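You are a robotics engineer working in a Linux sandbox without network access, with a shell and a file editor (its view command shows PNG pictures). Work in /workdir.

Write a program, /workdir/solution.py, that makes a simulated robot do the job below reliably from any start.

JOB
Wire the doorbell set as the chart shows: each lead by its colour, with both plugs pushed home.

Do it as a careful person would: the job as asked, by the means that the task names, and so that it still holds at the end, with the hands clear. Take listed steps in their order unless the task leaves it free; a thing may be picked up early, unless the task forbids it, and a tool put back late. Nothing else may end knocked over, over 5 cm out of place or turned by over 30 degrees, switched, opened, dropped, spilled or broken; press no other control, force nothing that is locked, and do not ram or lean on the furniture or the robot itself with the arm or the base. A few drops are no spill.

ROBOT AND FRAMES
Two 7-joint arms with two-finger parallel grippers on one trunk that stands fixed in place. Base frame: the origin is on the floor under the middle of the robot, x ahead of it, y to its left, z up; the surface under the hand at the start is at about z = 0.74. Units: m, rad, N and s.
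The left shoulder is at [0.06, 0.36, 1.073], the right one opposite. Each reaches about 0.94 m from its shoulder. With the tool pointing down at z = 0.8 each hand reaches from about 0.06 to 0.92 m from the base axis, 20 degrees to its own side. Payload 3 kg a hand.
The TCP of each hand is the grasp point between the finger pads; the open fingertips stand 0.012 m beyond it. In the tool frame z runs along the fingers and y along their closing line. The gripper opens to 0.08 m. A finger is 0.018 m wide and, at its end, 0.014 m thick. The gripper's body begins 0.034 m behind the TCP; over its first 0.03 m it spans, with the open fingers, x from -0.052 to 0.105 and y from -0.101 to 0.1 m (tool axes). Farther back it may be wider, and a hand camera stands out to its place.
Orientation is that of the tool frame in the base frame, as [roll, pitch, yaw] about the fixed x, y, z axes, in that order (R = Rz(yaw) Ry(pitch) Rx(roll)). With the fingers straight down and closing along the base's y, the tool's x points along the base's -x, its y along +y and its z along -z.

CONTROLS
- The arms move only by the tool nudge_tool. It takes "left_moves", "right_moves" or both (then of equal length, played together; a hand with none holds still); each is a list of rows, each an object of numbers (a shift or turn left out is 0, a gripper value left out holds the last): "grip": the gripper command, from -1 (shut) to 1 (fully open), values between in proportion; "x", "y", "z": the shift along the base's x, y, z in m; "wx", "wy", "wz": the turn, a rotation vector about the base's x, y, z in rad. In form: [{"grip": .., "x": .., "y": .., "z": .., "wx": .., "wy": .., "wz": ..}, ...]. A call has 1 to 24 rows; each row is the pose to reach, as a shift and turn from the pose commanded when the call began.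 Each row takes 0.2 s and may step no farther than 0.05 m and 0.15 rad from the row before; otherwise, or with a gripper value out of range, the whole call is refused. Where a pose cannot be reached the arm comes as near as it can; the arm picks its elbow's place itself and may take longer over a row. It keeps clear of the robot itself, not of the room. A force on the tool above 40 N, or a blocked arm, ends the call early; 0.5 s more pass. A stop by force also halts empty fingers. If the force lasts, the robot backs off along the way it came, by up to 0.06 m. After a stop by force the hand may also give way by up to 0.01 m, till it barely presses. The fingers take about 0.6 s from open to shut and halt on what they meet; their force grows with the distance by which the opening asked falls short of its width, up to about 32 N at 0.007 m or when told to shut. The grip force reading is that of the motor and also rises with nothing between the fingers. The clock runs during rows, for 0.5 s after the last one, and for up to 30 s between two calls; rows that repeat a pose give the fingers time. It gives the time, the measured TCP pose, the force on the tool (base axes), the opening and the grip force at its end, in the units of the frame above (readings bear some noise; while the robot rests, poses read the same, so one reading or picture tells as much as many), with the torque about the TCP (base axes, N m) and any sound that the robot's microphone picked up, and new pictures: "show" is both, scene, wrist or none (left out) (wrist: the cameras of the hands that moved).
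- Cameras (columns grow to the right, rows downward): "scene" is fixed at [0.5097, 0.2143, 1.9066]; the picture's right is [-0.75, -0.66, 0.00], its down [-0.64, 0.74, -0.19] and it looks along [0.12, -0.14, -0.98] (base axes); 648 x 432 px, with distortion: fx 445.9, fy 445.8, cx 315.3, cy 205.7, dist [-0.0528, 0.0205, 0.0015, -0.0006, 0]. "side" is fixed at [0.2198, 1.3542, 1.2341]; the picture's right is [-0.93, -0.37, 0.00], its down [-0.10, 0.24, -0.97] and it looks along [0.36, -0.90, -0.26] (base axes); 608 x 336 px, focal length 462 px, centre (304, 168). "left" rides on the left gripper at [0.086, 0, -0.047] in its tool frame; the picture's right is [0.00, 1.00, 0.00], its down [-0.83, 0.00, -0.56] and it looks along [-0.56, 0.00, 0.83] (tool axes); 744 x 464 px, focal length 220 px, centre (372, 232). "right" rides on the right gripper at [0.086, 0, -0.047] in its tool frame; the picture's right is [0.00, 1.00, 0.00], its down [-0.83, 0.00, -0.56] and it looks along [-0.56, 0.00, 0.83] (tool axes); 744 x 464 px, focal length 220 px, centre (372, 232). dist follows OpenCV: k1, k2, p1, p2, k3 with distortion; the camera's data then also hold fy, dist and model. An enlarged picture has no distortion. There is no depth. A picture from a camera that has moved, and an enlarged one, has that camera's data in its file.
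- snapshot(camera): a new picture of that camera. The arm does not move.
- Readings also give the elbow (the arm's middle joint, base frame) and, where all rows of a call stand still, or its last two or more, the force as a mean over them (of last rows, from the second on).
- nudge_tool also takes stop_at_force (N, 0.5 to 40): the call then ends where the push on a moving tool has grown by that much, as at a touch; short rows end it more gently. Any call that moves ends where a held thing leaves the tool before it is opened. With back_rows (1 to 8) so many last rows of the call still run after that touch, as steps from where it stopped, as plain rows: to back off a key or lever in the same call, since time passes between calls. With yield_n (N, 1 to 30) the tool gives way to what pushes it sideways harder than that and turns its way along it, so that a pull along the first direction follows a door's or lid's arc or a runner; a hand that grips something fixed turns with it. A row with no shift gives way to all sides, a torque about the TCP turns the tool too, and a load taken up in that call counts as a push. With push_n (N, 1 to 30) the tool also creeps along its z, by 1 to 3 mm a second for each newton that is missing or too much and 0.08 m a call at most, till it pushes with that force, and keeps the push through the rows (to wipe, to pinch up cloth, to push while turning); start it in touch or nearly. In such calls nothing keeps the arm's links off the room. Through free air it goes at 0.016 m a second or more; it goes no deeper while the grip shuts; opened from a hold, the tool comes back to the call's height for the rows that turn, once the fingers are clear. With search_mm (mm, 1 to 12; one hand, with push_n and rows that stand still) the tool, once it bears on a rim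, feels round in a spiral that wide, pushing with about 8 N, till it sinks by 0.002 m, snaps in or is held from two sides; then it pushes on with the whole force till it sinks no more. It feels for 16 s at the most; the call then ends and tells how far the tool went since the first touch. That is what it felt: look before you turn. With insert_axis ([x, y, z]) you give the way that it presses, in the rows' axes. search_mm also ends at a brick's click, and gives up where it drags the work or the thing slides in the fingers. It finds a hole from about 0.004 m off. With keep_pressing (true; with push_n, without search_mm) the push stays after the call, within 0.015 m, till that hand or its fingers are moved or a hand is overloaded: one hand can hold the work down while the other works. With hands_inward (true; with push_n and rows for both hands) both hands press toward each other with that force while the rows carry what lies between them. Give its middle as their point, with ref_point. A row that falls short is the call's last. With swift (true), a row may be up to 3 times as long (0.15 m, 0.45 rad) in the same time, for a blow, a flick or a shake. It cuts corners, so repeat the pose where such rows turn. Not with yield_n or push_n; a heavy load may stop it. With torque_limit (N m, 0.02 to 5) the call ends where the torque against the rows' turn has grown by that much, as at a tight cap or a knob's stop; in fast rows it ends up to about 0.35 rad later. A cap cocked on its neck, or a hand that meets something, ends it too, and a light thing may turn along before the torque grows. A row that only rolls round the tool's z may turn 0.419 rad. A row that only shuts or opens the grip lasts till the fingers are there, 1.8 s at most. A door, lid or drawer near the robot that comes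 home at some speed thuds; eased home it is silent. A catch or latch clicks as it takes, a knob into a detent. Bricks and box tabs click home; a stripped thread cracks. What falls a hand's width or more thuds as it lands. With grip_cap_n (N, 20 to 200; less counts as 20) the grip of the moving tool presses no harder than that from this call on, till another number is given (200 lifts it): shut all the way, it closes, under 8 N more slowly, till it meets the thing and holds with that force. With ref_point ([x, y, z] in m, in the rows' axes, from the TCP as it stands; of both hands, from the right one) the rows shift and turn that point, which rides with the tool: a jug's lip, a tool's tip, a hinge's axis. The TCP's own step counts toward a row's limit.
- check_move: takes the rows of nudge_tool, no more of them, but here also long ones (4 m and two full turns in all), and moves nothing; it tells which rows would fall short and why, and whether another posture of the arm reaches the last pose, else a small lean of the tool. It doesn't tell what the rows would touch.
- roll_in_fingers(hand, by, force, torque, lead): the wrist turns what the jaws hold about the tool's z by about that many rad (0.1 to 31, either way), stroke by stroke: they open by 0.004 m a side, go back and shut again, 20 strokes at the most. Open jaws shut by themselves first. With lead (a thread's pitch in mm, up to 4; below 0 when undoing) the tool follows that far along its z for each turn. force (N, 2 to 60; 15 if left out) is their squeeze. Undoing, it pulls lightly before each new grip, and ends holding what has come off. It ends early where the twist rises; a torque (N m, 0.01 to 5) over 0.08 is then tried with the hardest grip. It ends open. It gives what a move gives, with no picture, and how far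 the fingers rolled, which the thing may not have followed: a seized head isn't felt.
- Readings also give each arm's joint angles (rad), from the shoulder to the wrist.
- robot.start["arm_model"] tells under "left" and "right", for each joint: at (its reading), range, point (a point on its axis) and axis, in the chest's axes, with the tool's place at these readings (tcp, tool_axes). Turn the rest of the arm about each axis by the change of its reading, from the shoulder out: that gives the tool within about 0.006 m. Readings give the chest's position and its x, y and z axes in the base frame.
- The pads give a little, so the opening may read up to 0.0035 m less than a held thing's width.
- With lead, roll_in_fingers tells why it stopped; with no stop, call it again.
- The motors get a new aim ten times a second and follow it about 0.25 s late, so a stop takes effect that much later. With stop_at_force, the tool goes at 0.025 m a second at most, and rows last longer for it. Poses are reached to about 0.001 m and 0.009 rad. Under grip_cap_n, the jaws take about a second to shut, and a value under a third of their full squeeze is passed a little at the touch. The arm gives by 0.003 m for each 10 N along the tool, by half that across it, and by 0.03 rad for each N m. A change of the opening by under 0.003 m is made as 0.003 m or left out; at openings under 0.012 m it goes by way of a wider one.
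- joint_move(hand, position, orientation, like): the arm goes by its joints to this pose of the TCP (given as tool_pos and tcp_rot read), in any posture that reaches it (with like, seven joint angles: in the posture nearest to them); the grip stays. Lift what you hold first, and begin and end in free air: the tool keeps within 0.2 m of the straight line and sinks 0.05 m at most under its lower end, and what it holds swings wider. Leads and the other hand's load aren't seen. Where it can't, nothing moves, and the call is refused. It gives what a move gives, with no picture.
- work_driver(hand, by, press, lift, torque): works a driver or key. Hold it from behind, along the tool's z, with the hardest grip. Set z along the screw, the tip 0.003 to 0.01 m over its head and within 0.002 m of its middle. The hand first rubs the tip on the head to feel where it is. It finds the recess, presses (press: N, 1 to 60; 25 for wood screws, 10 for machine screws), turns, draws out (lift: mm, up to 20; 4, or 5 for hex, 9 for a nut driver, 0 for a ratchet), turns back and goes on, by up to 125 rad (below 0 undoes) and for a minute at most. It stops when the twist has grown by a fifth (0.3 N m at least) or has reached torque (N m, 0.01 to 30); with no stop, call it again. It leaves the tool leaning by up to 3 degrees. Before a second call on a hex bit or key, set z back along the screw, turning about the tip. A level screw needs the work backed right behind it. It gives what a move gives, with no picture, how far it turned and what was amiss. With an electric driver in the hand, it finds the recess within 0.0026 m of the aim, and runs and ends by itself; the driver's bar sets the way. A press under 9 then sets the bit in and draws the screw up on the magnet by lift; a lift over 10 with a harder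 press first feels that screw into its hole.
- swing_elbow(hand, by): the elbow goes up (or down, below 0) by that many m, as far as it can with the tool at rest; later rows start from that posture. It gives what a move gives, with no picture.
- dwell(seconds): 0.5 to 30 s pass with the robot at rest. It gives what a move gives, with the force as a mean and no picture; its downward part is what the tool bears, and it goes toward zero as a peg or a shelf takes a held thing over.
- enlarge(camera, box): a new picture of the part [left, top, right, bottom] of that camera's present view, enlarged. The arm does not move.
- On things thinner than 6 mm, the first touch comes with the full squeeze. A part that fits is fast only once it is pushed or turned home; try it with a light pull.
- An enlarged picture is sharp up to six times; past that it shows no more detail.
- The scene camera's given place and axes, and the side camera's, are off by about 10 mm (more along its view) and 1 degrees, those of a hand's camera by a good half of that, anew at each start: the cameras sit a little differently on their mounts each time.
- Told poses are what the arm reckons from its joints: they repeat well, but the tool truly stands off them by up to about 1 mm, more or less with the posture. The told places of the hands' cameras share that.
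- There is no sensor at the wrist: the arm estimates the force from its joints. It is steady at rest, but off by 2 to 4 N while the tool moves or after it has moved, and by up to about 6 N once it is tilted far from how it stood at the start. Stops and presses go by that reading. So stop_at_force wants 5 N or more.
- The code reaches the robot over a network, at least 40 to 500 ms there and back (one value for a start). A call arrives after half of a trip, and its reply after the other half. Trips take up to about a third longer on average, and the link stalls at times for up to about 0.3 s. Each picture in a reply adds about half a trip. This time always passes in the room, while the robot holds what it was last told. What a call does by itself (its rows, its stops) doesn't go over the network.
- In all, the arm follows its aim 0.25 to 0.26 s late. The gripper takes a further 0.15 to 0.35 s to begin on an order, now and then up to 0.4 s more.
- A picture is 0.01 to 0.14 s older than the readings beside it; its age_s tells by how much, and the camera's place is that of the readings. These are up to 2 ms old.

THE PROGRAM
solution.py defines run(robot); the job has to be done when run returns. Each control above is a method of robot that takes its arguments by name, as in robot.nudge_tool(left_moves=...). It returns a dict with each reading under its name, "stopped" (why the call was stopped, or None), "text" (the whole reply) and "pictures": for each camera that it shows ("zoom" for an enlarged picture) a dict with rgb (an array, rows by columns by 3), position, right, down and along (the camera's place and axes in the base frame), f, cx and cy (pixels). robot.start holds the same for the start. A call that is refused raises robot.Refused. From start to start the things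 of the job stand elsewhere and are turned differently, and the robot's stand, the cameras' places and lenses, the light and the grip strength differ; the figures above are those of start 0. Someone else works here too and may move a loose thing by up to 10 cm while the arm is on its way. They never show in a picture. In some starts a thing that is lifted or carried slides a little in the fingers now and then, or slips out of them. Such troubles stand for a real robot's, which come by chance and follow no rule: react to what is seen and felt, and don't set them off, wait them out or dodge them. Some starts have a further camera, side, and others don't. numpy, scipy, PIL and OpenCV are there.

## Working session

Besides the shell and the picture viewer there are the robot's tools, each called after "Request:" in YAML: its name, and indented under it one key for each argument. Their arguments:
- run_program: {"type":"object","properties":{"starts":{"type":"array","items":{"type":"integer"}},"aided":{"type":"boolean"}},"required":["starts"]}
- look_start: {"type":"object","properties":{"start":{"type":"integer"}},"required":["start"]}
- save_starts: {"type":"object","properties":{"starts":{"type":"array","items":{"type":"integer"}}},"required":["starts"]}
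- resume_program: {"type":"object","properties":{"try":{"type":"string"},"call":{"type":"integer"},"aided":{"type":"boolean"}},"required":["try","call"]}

Start 0 reads:
time_s: 0.0
left_tool_pos: [0.5683, 0.1951, 1.0738]
left_tcp_rot: [3.141, -0.001, 3.142]
left_wrist_force: [0.0, 0.0, 0.0]
left_ft_torque: [0.0, 0.0, 0.0]
left_finger_gap: 0.08
left_gripper_force: 0.0
left_joint angles: [0.229, -0.04, 0.084, 2.11, 0.003, 1.072, 0.311]
left_elbow: [0.126, 0.3381, 1.3921]
right_tool_pos: [0.6031, -0.3339, 1.0522]
right_tcp_rot: [3.138, 0.0, 3.14]
right_wrist_force: [0.0, 0.0, 0.0]
right_ft_torque: [0.0, 0.0, 0.0]
right_finger_gap: 0.08
right_gripper_force: 0.1
right_joint angles: [0.072, 0.007, -0.024, 2.11, 0.003, 1.025, 0.047]
right_elbow: [0.145, -0.3561, 1.3879]
chest position: [-0.0, 0.0, 1.0731]
chest axes: [[1.0, -0.0002, 0.0], [0.0002, 1.0, 0.0], [0.0, 0.0, 1.0]]
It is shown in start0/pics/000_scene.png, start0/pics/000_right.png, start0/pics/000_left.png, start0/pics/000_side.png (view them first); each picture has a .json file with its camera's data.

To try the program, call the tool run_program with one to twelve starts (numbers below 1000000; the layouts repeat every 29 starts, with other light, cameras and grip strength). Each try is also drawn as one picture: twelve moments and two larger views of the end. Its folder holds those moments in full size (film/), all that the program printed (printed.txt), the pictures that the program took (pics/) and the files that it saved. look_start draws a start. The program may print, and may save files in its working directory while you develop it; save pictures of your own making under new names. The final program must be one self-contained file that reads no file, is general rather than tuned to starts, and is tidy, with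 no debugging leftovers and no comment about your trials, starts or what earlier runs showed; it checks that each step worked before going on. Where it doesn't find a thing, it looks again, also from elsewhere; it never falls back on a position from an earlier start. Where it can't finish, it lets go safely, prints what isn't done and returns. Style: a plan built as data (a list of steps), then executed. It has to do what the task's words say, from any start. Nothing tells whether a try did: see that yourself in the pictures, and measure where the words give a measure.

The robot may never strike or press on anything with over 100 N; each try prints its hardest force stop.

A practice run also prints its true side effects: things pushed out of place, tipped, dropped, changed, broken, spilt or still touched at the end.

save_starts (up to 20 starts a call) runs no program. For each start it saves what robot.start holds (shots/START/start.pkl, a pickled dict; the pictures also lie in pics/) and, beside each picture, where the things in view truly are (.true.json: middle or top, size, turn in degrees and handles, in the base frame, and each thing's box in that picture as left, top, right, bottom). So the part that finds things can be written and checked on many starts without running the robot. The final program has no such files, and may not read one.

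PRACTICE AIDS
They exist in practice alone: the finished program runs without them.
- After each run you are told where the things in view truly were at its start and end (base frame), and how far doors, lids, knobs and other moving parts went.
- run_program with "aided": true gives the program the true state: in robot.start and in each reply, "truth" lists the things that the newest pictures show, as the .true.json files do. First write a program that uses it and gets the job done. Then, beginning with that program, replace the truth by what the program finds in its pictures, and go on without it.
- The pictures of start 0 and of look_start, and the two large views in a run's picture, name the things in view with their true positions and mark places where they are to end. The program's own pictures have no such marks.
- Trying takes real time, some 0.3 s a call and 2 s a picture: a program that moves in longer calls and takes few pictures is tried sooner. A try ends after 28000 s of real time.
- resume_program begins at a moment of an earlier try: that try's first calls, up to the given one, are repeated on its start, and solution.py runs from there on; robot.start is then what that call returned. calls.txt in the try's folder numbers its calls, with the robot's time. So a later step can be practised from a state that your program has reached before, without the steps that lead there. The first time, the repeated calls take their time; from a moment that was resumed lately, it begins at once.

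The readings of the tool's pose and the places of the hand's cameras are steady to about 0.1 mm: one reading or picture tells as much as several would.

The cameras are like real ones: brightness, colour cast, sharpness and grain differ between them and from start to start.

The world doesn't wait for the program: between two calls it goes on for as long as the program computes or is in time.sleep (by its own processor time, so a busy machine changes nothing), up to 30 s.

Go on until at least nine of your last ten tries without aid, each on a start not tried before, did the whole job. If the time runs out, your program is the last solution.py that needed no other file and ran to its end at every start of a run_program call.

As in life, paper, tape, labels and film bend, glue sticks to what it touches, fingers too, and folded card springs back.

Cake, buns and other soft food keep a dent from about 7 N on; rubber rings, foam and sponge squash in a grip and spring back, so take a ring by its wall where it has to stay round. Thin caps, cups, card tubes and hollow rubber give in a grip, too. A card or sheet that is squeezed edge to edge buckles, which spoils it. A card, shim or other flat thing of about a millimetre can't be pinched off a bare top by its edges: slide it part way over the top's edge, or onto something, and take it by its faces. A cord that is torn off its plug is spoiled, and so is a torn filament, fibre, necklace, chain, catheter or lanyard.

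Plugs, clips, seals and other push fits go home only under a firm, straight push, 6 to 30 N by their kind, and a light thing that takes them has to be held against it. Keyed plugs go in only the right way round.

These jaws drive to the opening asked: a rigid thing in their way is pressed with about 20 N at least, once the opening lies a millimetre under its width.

```bash
cd /workdir; ls -laR . | head -50; cat start0/pics/*.json; nproc; free -g; python3 -c "import cv2, scipy, numpy; print(cv2.__version__, scipy.__version__, numpy.__version__)"; pip list 2>/dev/null
```

```text
.:
total 16
drwxr-xr-x  4 agent agent 4096 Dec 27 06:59 .
drwxr-xr-x 22 root  root  4096 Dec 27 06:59 ..
drwxr-xr-x  2 agent agent 4096 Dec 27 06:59 pics
drwxr-xr-x  3 agent agent 4096 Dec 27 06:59 start0

./pics:
total 8
drwxr-xr-x 2 agent agent 4096 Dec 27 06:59 .
drwxr-xr-x 4 agent agent 4096 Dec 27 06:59 ..

./start0:
total 12
drwxr-xr-x 3 agent agent 4096 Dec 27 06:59 .
drwxr-xr-x 4 agent agent 4096 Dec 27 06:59 ..
drwxr-xr-x 2 agent agent 4096 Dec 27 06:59 pics

./start0/pics:
total 1772
drwxr-xr-x 2 agent agent   4096 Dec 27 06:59 .
drwxr-xr-x 3 agent agent   4096 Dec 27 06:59 ..
-rw-r--r-- 1 agent agent    191 Jan  1  1970 000_left.json
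-rw-r--r-- 1 agent agent 540991 Jan  1  1970 000_left.png
-rw-r--r-- 1 agent agent    196 Jan  1  1970 000_right.json
-rw-r--r-- 1 agent agent 519268 Jan  1  1970 000_right.png
-rw-r--r-- 1 agent agent    277 Jan  1  1970 000_scene.json
-rw-r--r-- 1 agent agent 413534 Jan  1  1970 000_scene.png
-rw-r--r-- 1 agent agent    198 Jan  1  1970 000_side.json
-rw-r--r-- 1 agent agent 310002 Jan  1  1970 000_side.png
{"position": [0.4832, 0.1946, 1.1209], "right": [0.001, 1.0, 0.0006], "down": [0.8254, -0.0012, 0.5646], "along": [0.5646, 0.0, -0.8254], "f": 219.7, "cx": 372.0, "cy": 232.0, "age_s": 0.028}{"position": [0.5164, -0.3332, 1.0997], "right": [0.0023, 1.0, 0.0035], "down": [0.8253, -0.0038, 0.5647], "along": [0.5647, 0.0016, -0.8253], "f": 219.7, "cx": 372.0, "cy": 232.0, "age_s": 0.032}{"position": [0.5097, 0.2143, 1.9066], "right": [-0.7546, -0.6562, 0.0], "down": [-0.6448, 0.7414, -0.1858], "along": [0.122, -0.1402, -0.9826], "f": 445.9, "cx": 315.3, "cy": 205.7, "fy": 445.8, "dist": [-0.0528, 0.0205, 0.0015, -0.0006, 0], "model": "radial", "age_s": 0.086}{"position": [0.2198, 1.3542, 1.2341], "right": [-0.9288, -0.3707, 0.0], "down": [-0.0971, 0.2433, -0.9651], "along": [0.3578, -0.8963, -0.262], "f": 461.6, "cx": 304.0, "cy": 168.0, "age_s": 0.105}2
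               total        used        free      shared  buff/cache   available
Mem:               3           0           3           0           0           3
Swap:              0           0           0
4.12.0 1.16.1 2.3.5
```

View /workdir/start0/pics/000_scene.png

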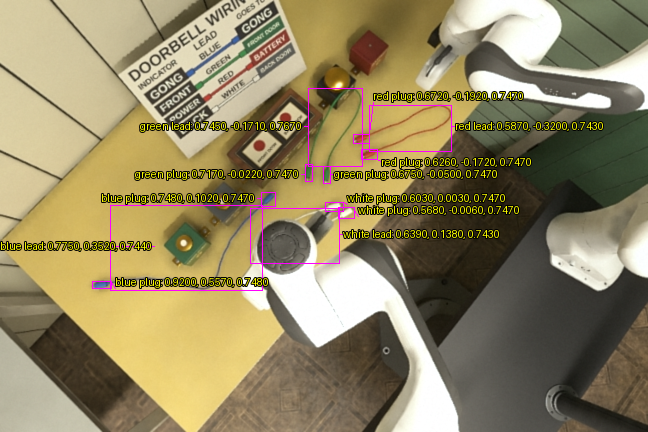

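View /workdir/start0/pics/000_left.png

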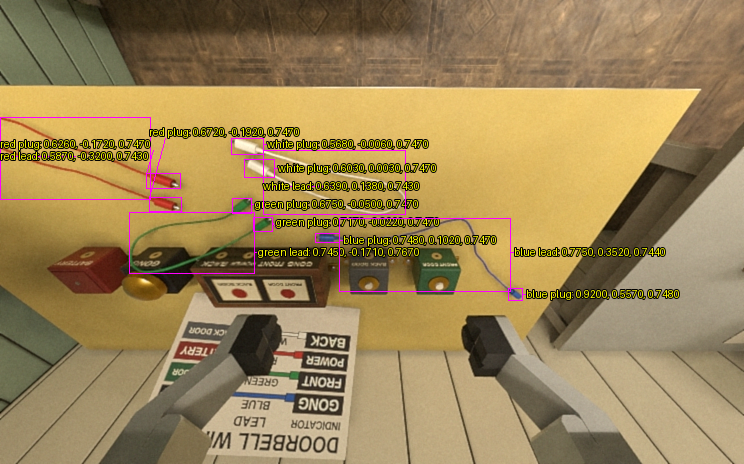

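View /workdir/start0/pics/000_right.png

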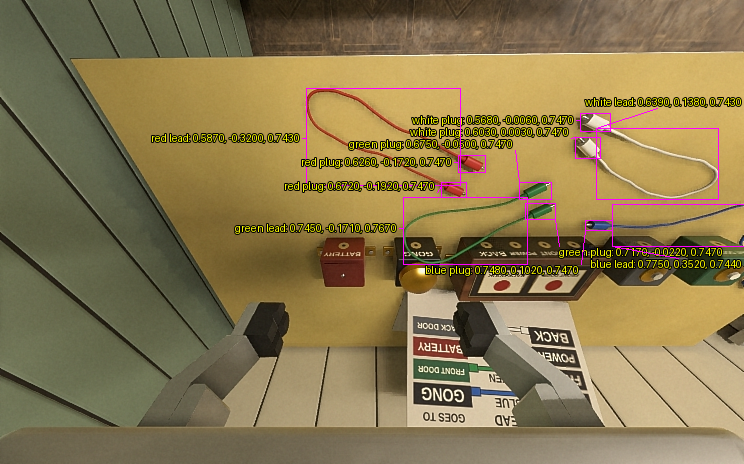

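View /workdir/start0/pics/000_side.png

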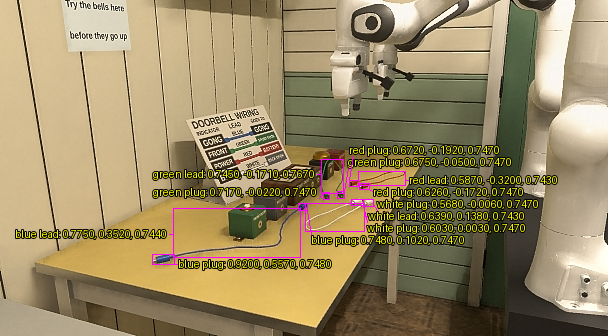

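Request:
save_starts:
  starts: [0,1,2,3,4,5,6,7,8,9,10,11,12,13,14,15,16,17,18,19]

```text
shots/0: start.pkl, pics/000_scene.true.json, pics/000_right.true.json, pics/000_left.true.json, pics/000_side.true.json
shots/1: start.pkl, pics/000_scene.true.json, pics/000_right.true.json, pics/000_left.true.json, pics/000_side.true.json
shots/2: start.pkl, pics/000_scene.true.json, pics/000_right.true.json, pics/000_left.true.json, pics/000_side.true.json
shots/3: start.pkl, pics/000_scene.true.json, pics/000_right.true.json, pics/000_left.true.json, pics/000_side.true.json
shots/4: start.pkl, pics/000_scene.true.json, pics/000_right.true.json, pics/000_left.true.json, pics/000_side.true.json
shots/5: start.pkl, pics/000_scene.true.json, pics/000_right.true.json, pics/000_left.true.json, pics/000_side.true.json
shots/6: start.pkl, pics/000_scene.true.json, pics/000_right.true.json, pics/000_left.true.json, pics/000_side.true.json
shots/7: start.pkl, pics/000_scene.true.json, pics/000_right.true.json, pics/000_left.true.json, pics/000_side.true.json
shots/8: start.pkl, pics/000_scene.true.json, pics/000_right.true.json, pics/000_left.true.json, pics/000_side.true.json
shots/9: start.pkl, pics/000_scene.true.json, pics/000_right.true.json, pics/000_left.true.json, pics/000_side.true.json
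shots/10: start.pkl, pics/000_scene.true.json, pics/000_right.true.json, pics/000_left.true.json, pics/000_side.true.json
shots/11: start.pkl, pics/000_scene.true.json, pics/000_right.true.json, pics/000_left.true.json, pics/000_side.true.json
shots/12: start.pkl, pics/000_scene.true.json, pics/000_right.true.json, pics/000_left.true.json, pics/000_side.true.json
shots/13: start.pkl, pics/000_scene.true.json, pics/000_right.true.json, pics/000_left.true.json, pics/000_side.true.json
shots/14: start.pkl, pics/000_scene.true.json, pics/000_right.true.json, pics/000_left.true.json, pics/000_side.true.json
shots/15: start.pkl, pics/000_scene.true.json, pics/000_right.true.json, pics/000_left.true.json, pics/000_side.true.json
shots/16: start.pkl, pics/000_scene.true.json, pics/000_right.true.json, pics/000_left.true.json, pics/000_side.true.json
shots/17: start.pkl, pics/000_scene.true.json, pics/000_right.true.json, pics/000_left.true.json, pics/000_side.true.json
shots/18: start.pkl, pics/000_scene.true.json, pics/000_right.true.json, pics/000_left.true.json, pics/000_side.true.json
shots/19: start.pkl, pics/000_scene.true.json, pics/000_right.true.json, pics/000_left.true.json, pics/000_side.true.json
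```

Request:
save_starts:
  starts: [20,21,22,23,24,25,26,27,28,29,30,31,32,33,34,35,36,37,38,39]

```text
shots/20: start.pkl, pics/000_scene.true.json, pics/000_right.true.json, pics/000_left.true.json, pics/000_side.true.json
shots/21: start.pkl, pics/000_scene.true.json, pics/000_right.true.json, pics/000_left.true.json, pics/000_side.true.json
shots/22: start.pkl, pics/000_scene.true.json, pics/000_right.true.json, pics/000_left.true.json, pics/000_side.true.json
shots/23: start.pkl, pics/000_scene.true.json, pics/000_right.true.json, pics/000_left.true.json, pics/000_side.true.json
shots/24: start.pkl, pics/000_scene.true.json, pics/000_right.true.json, pics/000_left.true.json, pics/000_side.true.json
shots/25: start.pkl, pics/000_scene.true.json, pics/000_right.true.json, pics/000_left.true.json, pics/000_side.true.json
shots/26: start.pkl, pics/000_scene.true.json, pics/000_right.true.json, pics/000_left.true.json, pics/000_side.true.json
shots/27: start.pkl, pics/000_scene.true.json, pics/000_right.true.json, pics/000_left.true.json, pics/000_side.true.json
shots/28: start.pkl, pics/000_scene.true.json, pics/000_right.true.json, pics/000_left.true.json, pics/000_side.true.json
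shots/29: start.pkl, pics/000_scene.true.json, pics/000_right.true.json, pics/000_left.true.json, pics/000_side.true.json
shots/30: start.pkl, pics/000_scene.true.json, pics/000_right.true.json, pics/000_left.true.json, pics/000_side.true.json
shots/31: start.pkl, pics/000_scene.true.json, pics/000_right.true.json, pics/000_left.true.json, pics/000_side.true.json
shots/32: start.pkl, pics/000_scene.true.json, pics/000_right.true.json, pics/000_left.true.json, pics/000_side.true.json
shots/33: start.pkl, pics/000_scene.true.json, pics/000_right.true.json, pics/000_left.true.json, pics/000_side.true.json
shots/34: start.pkl, pics/000_scene.true.json, pics/000_right.true.json, pics/000_left.true.json, pics/000_side.true.json
shots/35: start.pkl, pics/000_scene.true.json, pics/000_right.true.json, pics/000_left.true.json, pics/000_side.true.json
shots/36: start.pkl, pics/000_scene.true.json, pics/000_right.true.json, pics/000_left.true.json, pics/000_side.true.json
shots/37: start.pkl, pics/000_scene.true.json, pics/000_right.true.json, pics/000_left.true.json, pics/000_side.true.json
shots/38: start.pkl, pics/000_scene.true.json, pics/000_right.true.json, pics/000_left.true.json, pics/000_side.true.json
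shots/39: start.pkl, pics/000_scene.true.json, pics/000_right.true.json, pics/000_left.true.json, pics/000_side.true.json
```

```bash
cd /workdir; ls -la shots/0 shots/0/pics; cat shots/0/pics/000_scene.true.json; python3 -c "
import pickle
d=pickle.load(open('shots/0/start.pkl','rb'))
for k,v in d.items():
    if k=='pictures':
        for c,p in v.items(): print(c,{a:(b if a!='rgb' else b.shape) for a,b in p.items()})
    else: print(k,':',v)
"
```

```text
shots/0:
total 3460
drwxr-xr-x  3 agent agent    4096 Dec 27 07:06 .
drwxr-xr-x 42 agent agent    4096 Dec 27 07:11 ..
drwxr-xr-x  2 agent agent    4096 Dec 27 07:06 pics
-rw-r--r--  1 agent agent 3529120 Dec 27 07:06 start.pkl

shots/0/pics:
total 1792
drwxr-xr-x 2 agent agent   4096 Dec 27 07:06 .
drwxr-xr-x 3 agent agent   4096 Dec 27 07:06 ..
-rw-r--r-- 1 agent agent    191 Jan  1  1970 000_left.json
-rw-r--r-- 1 agent agent 550148 Jan  1  1970 000_left.png
-rw-r--r-- 1 agent agent   2222 Jan  1  1970 000_left.true.json
-rw-r--r-- 1 agent agent    196 Jan  1  1970 000_right.json
-rw-r--r-- 1 agent agent 525288 Jan  1  1970 000_right.png
-rw-r--r-- 1 agent agent   2194 Jan  1  1970 000_right.true.json
-rw-r--r-- 1 agent agent    277 Jan  1  1970 000_scene.json
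-rw-r--r-- 1 agent agent 406400 Jan  1  1970 000_scene.png
-rw-r--r-- 1 agent agent   2222 Jan  1  1970 000_scene.true.json
-rw-r--r-- 1 agent agent    198 Jan  1  1970 000_side.json
-rw-r--r-- 1 agent agent 301150 Jan  1  1970 000_side.png
-rw-r--r-- 1 agent agent   2224 Jan  1  1970 000_side.true.json
{"time_s": 0.0, "things": [{"name": "green lead", "centre": [0.745, -0.171, 0.767], "corners": [[0.769, -0.266, 0.801], [0.729, -0.041, 0.747], [0.687, -0.069, 0.747], [0.744, -0.273, 0.767]], "top_z": 0.816, "box": [308, 88, 362, 166]}, {"name": "green plug", "centre": [0.675, -0.05, 0.747], "size": [0.015, 0.015, 0.05], "yaw": 40.0, "tilt": 90, "foot_top_z": [0.74, 0.755], "box": [323, 166, 330, 183]}, {"name": "green plug", "centre": [0.717, -0.022, 0.747], "size": [0.015, 0.015, 0.05], "yaw": 39.0, "tilt": 90, "foot_top_z": [0.74, 0.755], "box": [305, 164, 312, 181]}, {"name": "white lead", "centre": [0.639, 0.138, 0.743], "corners": [[0.679, 0.246, 0.742], [0.655, 0.254, 0.742], [0.575, 0.015, 0.747], [0.615, 0.022, 0.747]], "top_z": 0.747, "box": [250, 208, 339, 263]}, {"name": "white plug", "centre": [0.568, -0.006, 0.747], "size": [0.015, 0.015, 0.05], "yaw": 154.0, "tilt": 90, "foot_top_z": [0.74, 0.755], "box": [338, 207, 354, 218]}, {"name": "white plug", "centre": [0.603, 0.003, 0.747], "size": [0.015, 0.015, 0.05], "yaw": 137.0, "tilt": 90, "foot_top_z": [0.74, 0.755], "box": [325, 202, 343, 211]}, {"name": "blue lead", "centre": [0.775, 0.352, 0.744], "corners": [[0.906, 0.539, 0.748], [0.906, 0.539, 0.748], [0.75, 0.125, 0.748], [0.75, 0.125, 0.748]], "top_z": 0.748, "box": [110, 205, 262, 290]}, {"name": "blue plug", "centre": [0.92, 0.557, 0.748], "size": [0.015, 0.015, 0.05], "yaw": -37.0, "tilt": 90, "foot_top_z": [0.739, 0.756], "box": [92, 281, 111, 288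]}, {"name": "blue plug", "centre": [0.748, 0.102, 0.747], "size": [0.015, 0.015, 0.05], "yaw": -173.0, "tilt": 90, "foot_top_z": [0.74, 0.755], "box": [261, 192, 275, 206]}, {"name": "red lead", "centre": [0.587, -0.32, 0.743], "corners": [[0.662, -0.213, 0.747], [0.617, -0.192, 0.747], [0.526, -0.412, 0.742], [0.558, -0.425, 0.742]], "top_z": 0.747, "box": [369, 105, 451, 151]}, {"name": "red plug", "centre": [0.626, -0.172, 0.747], "size": [0.015, 0.015, 0.05], "yaw": 149.0, "tilt": 90, "foot_top_z": [0.74, 0.755], "box": [361, 149, 377, 159]}, {"name": "red plug", "centre": [0.672, -0.192, 0.747], "size": [0.015, 0.015, 0.05], "yaw": 141.0, "tilt": 90, "foot_top_z": [0.74, 0.755], "box": [353, 134, 369, 143]}]}stopped : None
text : time_s: 0.0
left_tool_pos: [0.5683, 0.1951, 1.0738]
left_tcp_rot: [3.141, -0.001, 3.142]
left_wrist_force: [0.0, 0.0, 0.0]
left_ft_torque: [0.0, 0.0, 0.0]
left_finger_gap: 0.08
left_gripper_force: 0.0
left_joint angles: [0.229, -0.04, 0.084, 2.11, 0.003, 1.072, 0.311]
left_elbow: [0.126, 0.3381, 1.3921]
right_tool_pos: [0.6031, -0.3339, 1.0522]
right_tcp_rot: [3.138, 0.0, 3.14]
right_wrist_force: [0.0, 0.0, 0.0]
right_ft_torque: [0.0, 0.0, 0.0]
right_finger_gap: 0.08
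right_gripper_force: 0.1
right_joint angles: [0.072, 0.007, -0.024, 2.11, 0.003, 1.025, 0.047]
right_elbow: [0.145, -0.3561, 1.3879]
chest position: [-0.0, 0.0, 1.0731]
chest axes: [[1.0, -0.0002, 0.0], [0.0002, 1.0, 0.0], [0.0, 0.0, 1.0]]
time_s : 0.0
left_tool_pos : [0.5683, 0.1951, 1.0738]
left_tcp_rot : [3.141, -0.001, 3.142]
left_wrist_force : [0.0, 0.0, 0.0]
left_ft_torque : [0.0, 0.0, 0.0]
left_finger_gap : 0.08
left_gripper_force : 0.0
left_joint angles : [0.229, -0.04, 0.084, 2.11, 0.003, 1.072, 0.311]
left_elbow : [0.126, 0.3381, 1.3921]
right_tool_pos : [0.6031, -0.3339, 1.0522]
right_tcp_rot : [3.138, 0.0, 3.14]
right_wrist_force : [0.0, 0.0, 0.0]
right_ft_torque : [0.0, 0.0, 0.0]
right_finger_gap : 0.08
right_gripper_force : 0.1
right_joint angles : [0.072, 0.007, -0.024, 2.11, 0.003, 1.025, 0.047]
right_elbow : [0.145, -0.3561, 1.3879]
chest position : [-0.0, 0.0, 1.0731]
chest axes : [[1.0, -0.0002, 0.0], [0.0002, 1.0, 0.0], [0.0, 0.0, 1.0]]
scene {'position': array([0.5097, 0.2143, 1.9066]), 'right': array([-0.7546, -0.6562,  0.    ]), 'down': array([-0.6448,  0.7414, -0.1858]), 'along': array([ 0.122 , -0.1402, -0.9826]), 'f': 445.9, 'cx': 315.3, 'cy': 205.7, 'fy': 445.8, 'dist': array([-0.0528,  0.0205,  0.0015, -0.0006,  0.    ]), 'model': 'radial', 'age_s': 0.086, 'rgb': (432, 648, 3)}
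right {'position': array([ 0.5164, -0.3332,  1.0997]), 'right': array([0.0023, 1.    , 0.0035]), 'down': array([ 0.8253, -0.0038,  0.5647]), 'along': array([ 0.5647,  0.0016, -0.8253]), 'f': 219.7, 'cx': 372.0, 'cy': 232.0, 'age_s': 0.032, 'rgb': (464, 744, 3)}
left {'position': array([0.4832, 0.1946, 1.1209]), 'right': array([1.e-03, 1.e+00, 6.e-04]), 'down': array([ 0.8254, -0.0012,  0.5646]), 'along': array([ 0.5646,  0.    , -0.8254]), 'f': 219.7, 'cx': 372.0, 'cy': 232.0, 'age_s': 0.028, 'rgb': (464, 744, 3)}
side {'position': array([0.2198, 1.3542, 1.2341]), 'right': array([-0.9288, -0.3707,  0.    ]), 'down': array([-0.0971,  0.2433, -0.9651]), 'along': array([ 0.3578, -0.8963, -0.262 ]), 'f': 461.6, 'cx': 304.0, 'cy': 168.0, 'age_s': 0.105, 'rgb': (336, 608, 3)}
arm_model : {'left': {'at': [0.22916, -0.04084, 0.0836, 2.11063, 0.00367, 1.07111, 0.31049], 'range': [[-2.86234, 2.86234], [-1.72788, 1.72788], [-2.86234, 2.86234], [0.10472, 3.03687], [-2.86234, 2.86234], [-0.57596, 3.12414], [-3.64774, 2.07694]], 'point': [[0.06, 0.36, 0.0], [0.06, 0.36, 0.0], [0.0474, 0.3629, 0.3157], [0.1259, 0.3376, 0.3191], [0.4844, 0.2221, 0.2077], [0.4844, 0.2221, 0.2077], [0.5682, 0.1952, 0.1007]], 'axis': [[0.0, 0.0, -1.0], [0.2271, 0.9739, 0.0], [0.0397, -0.0093, -0.9992], [0.3076, 0.9515, 0.0034], [-0.8359, 0.2685, 0.4787], [0.3059, 0.9521, 0.0002], [-0.0006, 0.0, 1.0]], 'slides': [False, False, False, False, False, False, False], 'tcp': [0.5683, 0.1952, 0.0007], 'tool_axes': [[-1.0, 0.0004, -0.0006], [0.0004, 1.0, 0.0], [0.0006, 0.0, -1.0]]}, 'right': {'at': [0.07191, 0.00768, -0.02426, 2.10923, 0.00349, 1.02416, 0.04695], 'range': [[-2.86234, 2.86234], [-1.72788, 1.72788], [-2.86234, 2.86234], [0.10472, 3.03687], [-2.86234, 2.86234], [-0.57596, 3.12414], [-3.64774, 2.07694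]], 'point': [[0.06, -0.36, 0.0], [0.06, -0.36, 0.0], [0.0624, -0.3598, 0.316], [0.1448, -0.3559, 0.3154], [0.5154, -0.3383, 0.1864], [0.5154, -0.3383, 0.1864], [0.6034, -0.3339, 0.0794]], 'axis': [[0.0, 0.0, 1.0], [-0.0719, 0.9974, 0.0], [0.0077, 0.0006, 1.0], [-0.0476, 0.9989, -0.0002], [0.8536, 0.0406, -0.5194], [-0.0459, 0.9989, 0.0027], [0.0004, 0.0028, -1.0]], 'slides': [False, False, False, False, False, False, False], 'tcp': [0.6034, -0.3336, -0.0206], 'tool_axes': [[-1.0, 0.0012, -0.0004], [0.0012, 1.0, 0.0028], [0.0004, 0.0028, -1.0]]}}
```

```bash
cd /workdir; mkdir -p view; cat > mont.py <<'EOF'
import sys, cv2, numpy as np, pickle
def load(s): return pickle.load(open(f'shots/{s}/start.pkl','rb'))
def mont(ims, cols, labels=None):
    h=max(i.shape[0] for i in ims); w=max(i.shape[1] for i in ims)
    rows=(len(ims)+cols-1)//cols
    out=np.zeros((rows*h,cols*w,3),np.uint8)
    for k,i in enumerate(ims):
        i=i.copy()
        if labels: cv2.putText(i,str(labels[k]),(5,22),0,0.8,(255,0,255),2)
        out[k//cols*h:k//cols*h+i.shape[0],k%cols*w:k%cols*w+i.shape[1]]=i
    return out
def save(n,im): cv2.imwrite(n,im[...,::-1])
if __name__=='__main__':
    for a in range(0,30,9):
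        ss=list(range(a,min(a+9,40)))
        save(f'view/scene{a}.png',mont([load(s)['pictures']['scene']['rgb'] for s in ss],3,ss))
EOF
python3 mont.py
```

```text
(no output)
```

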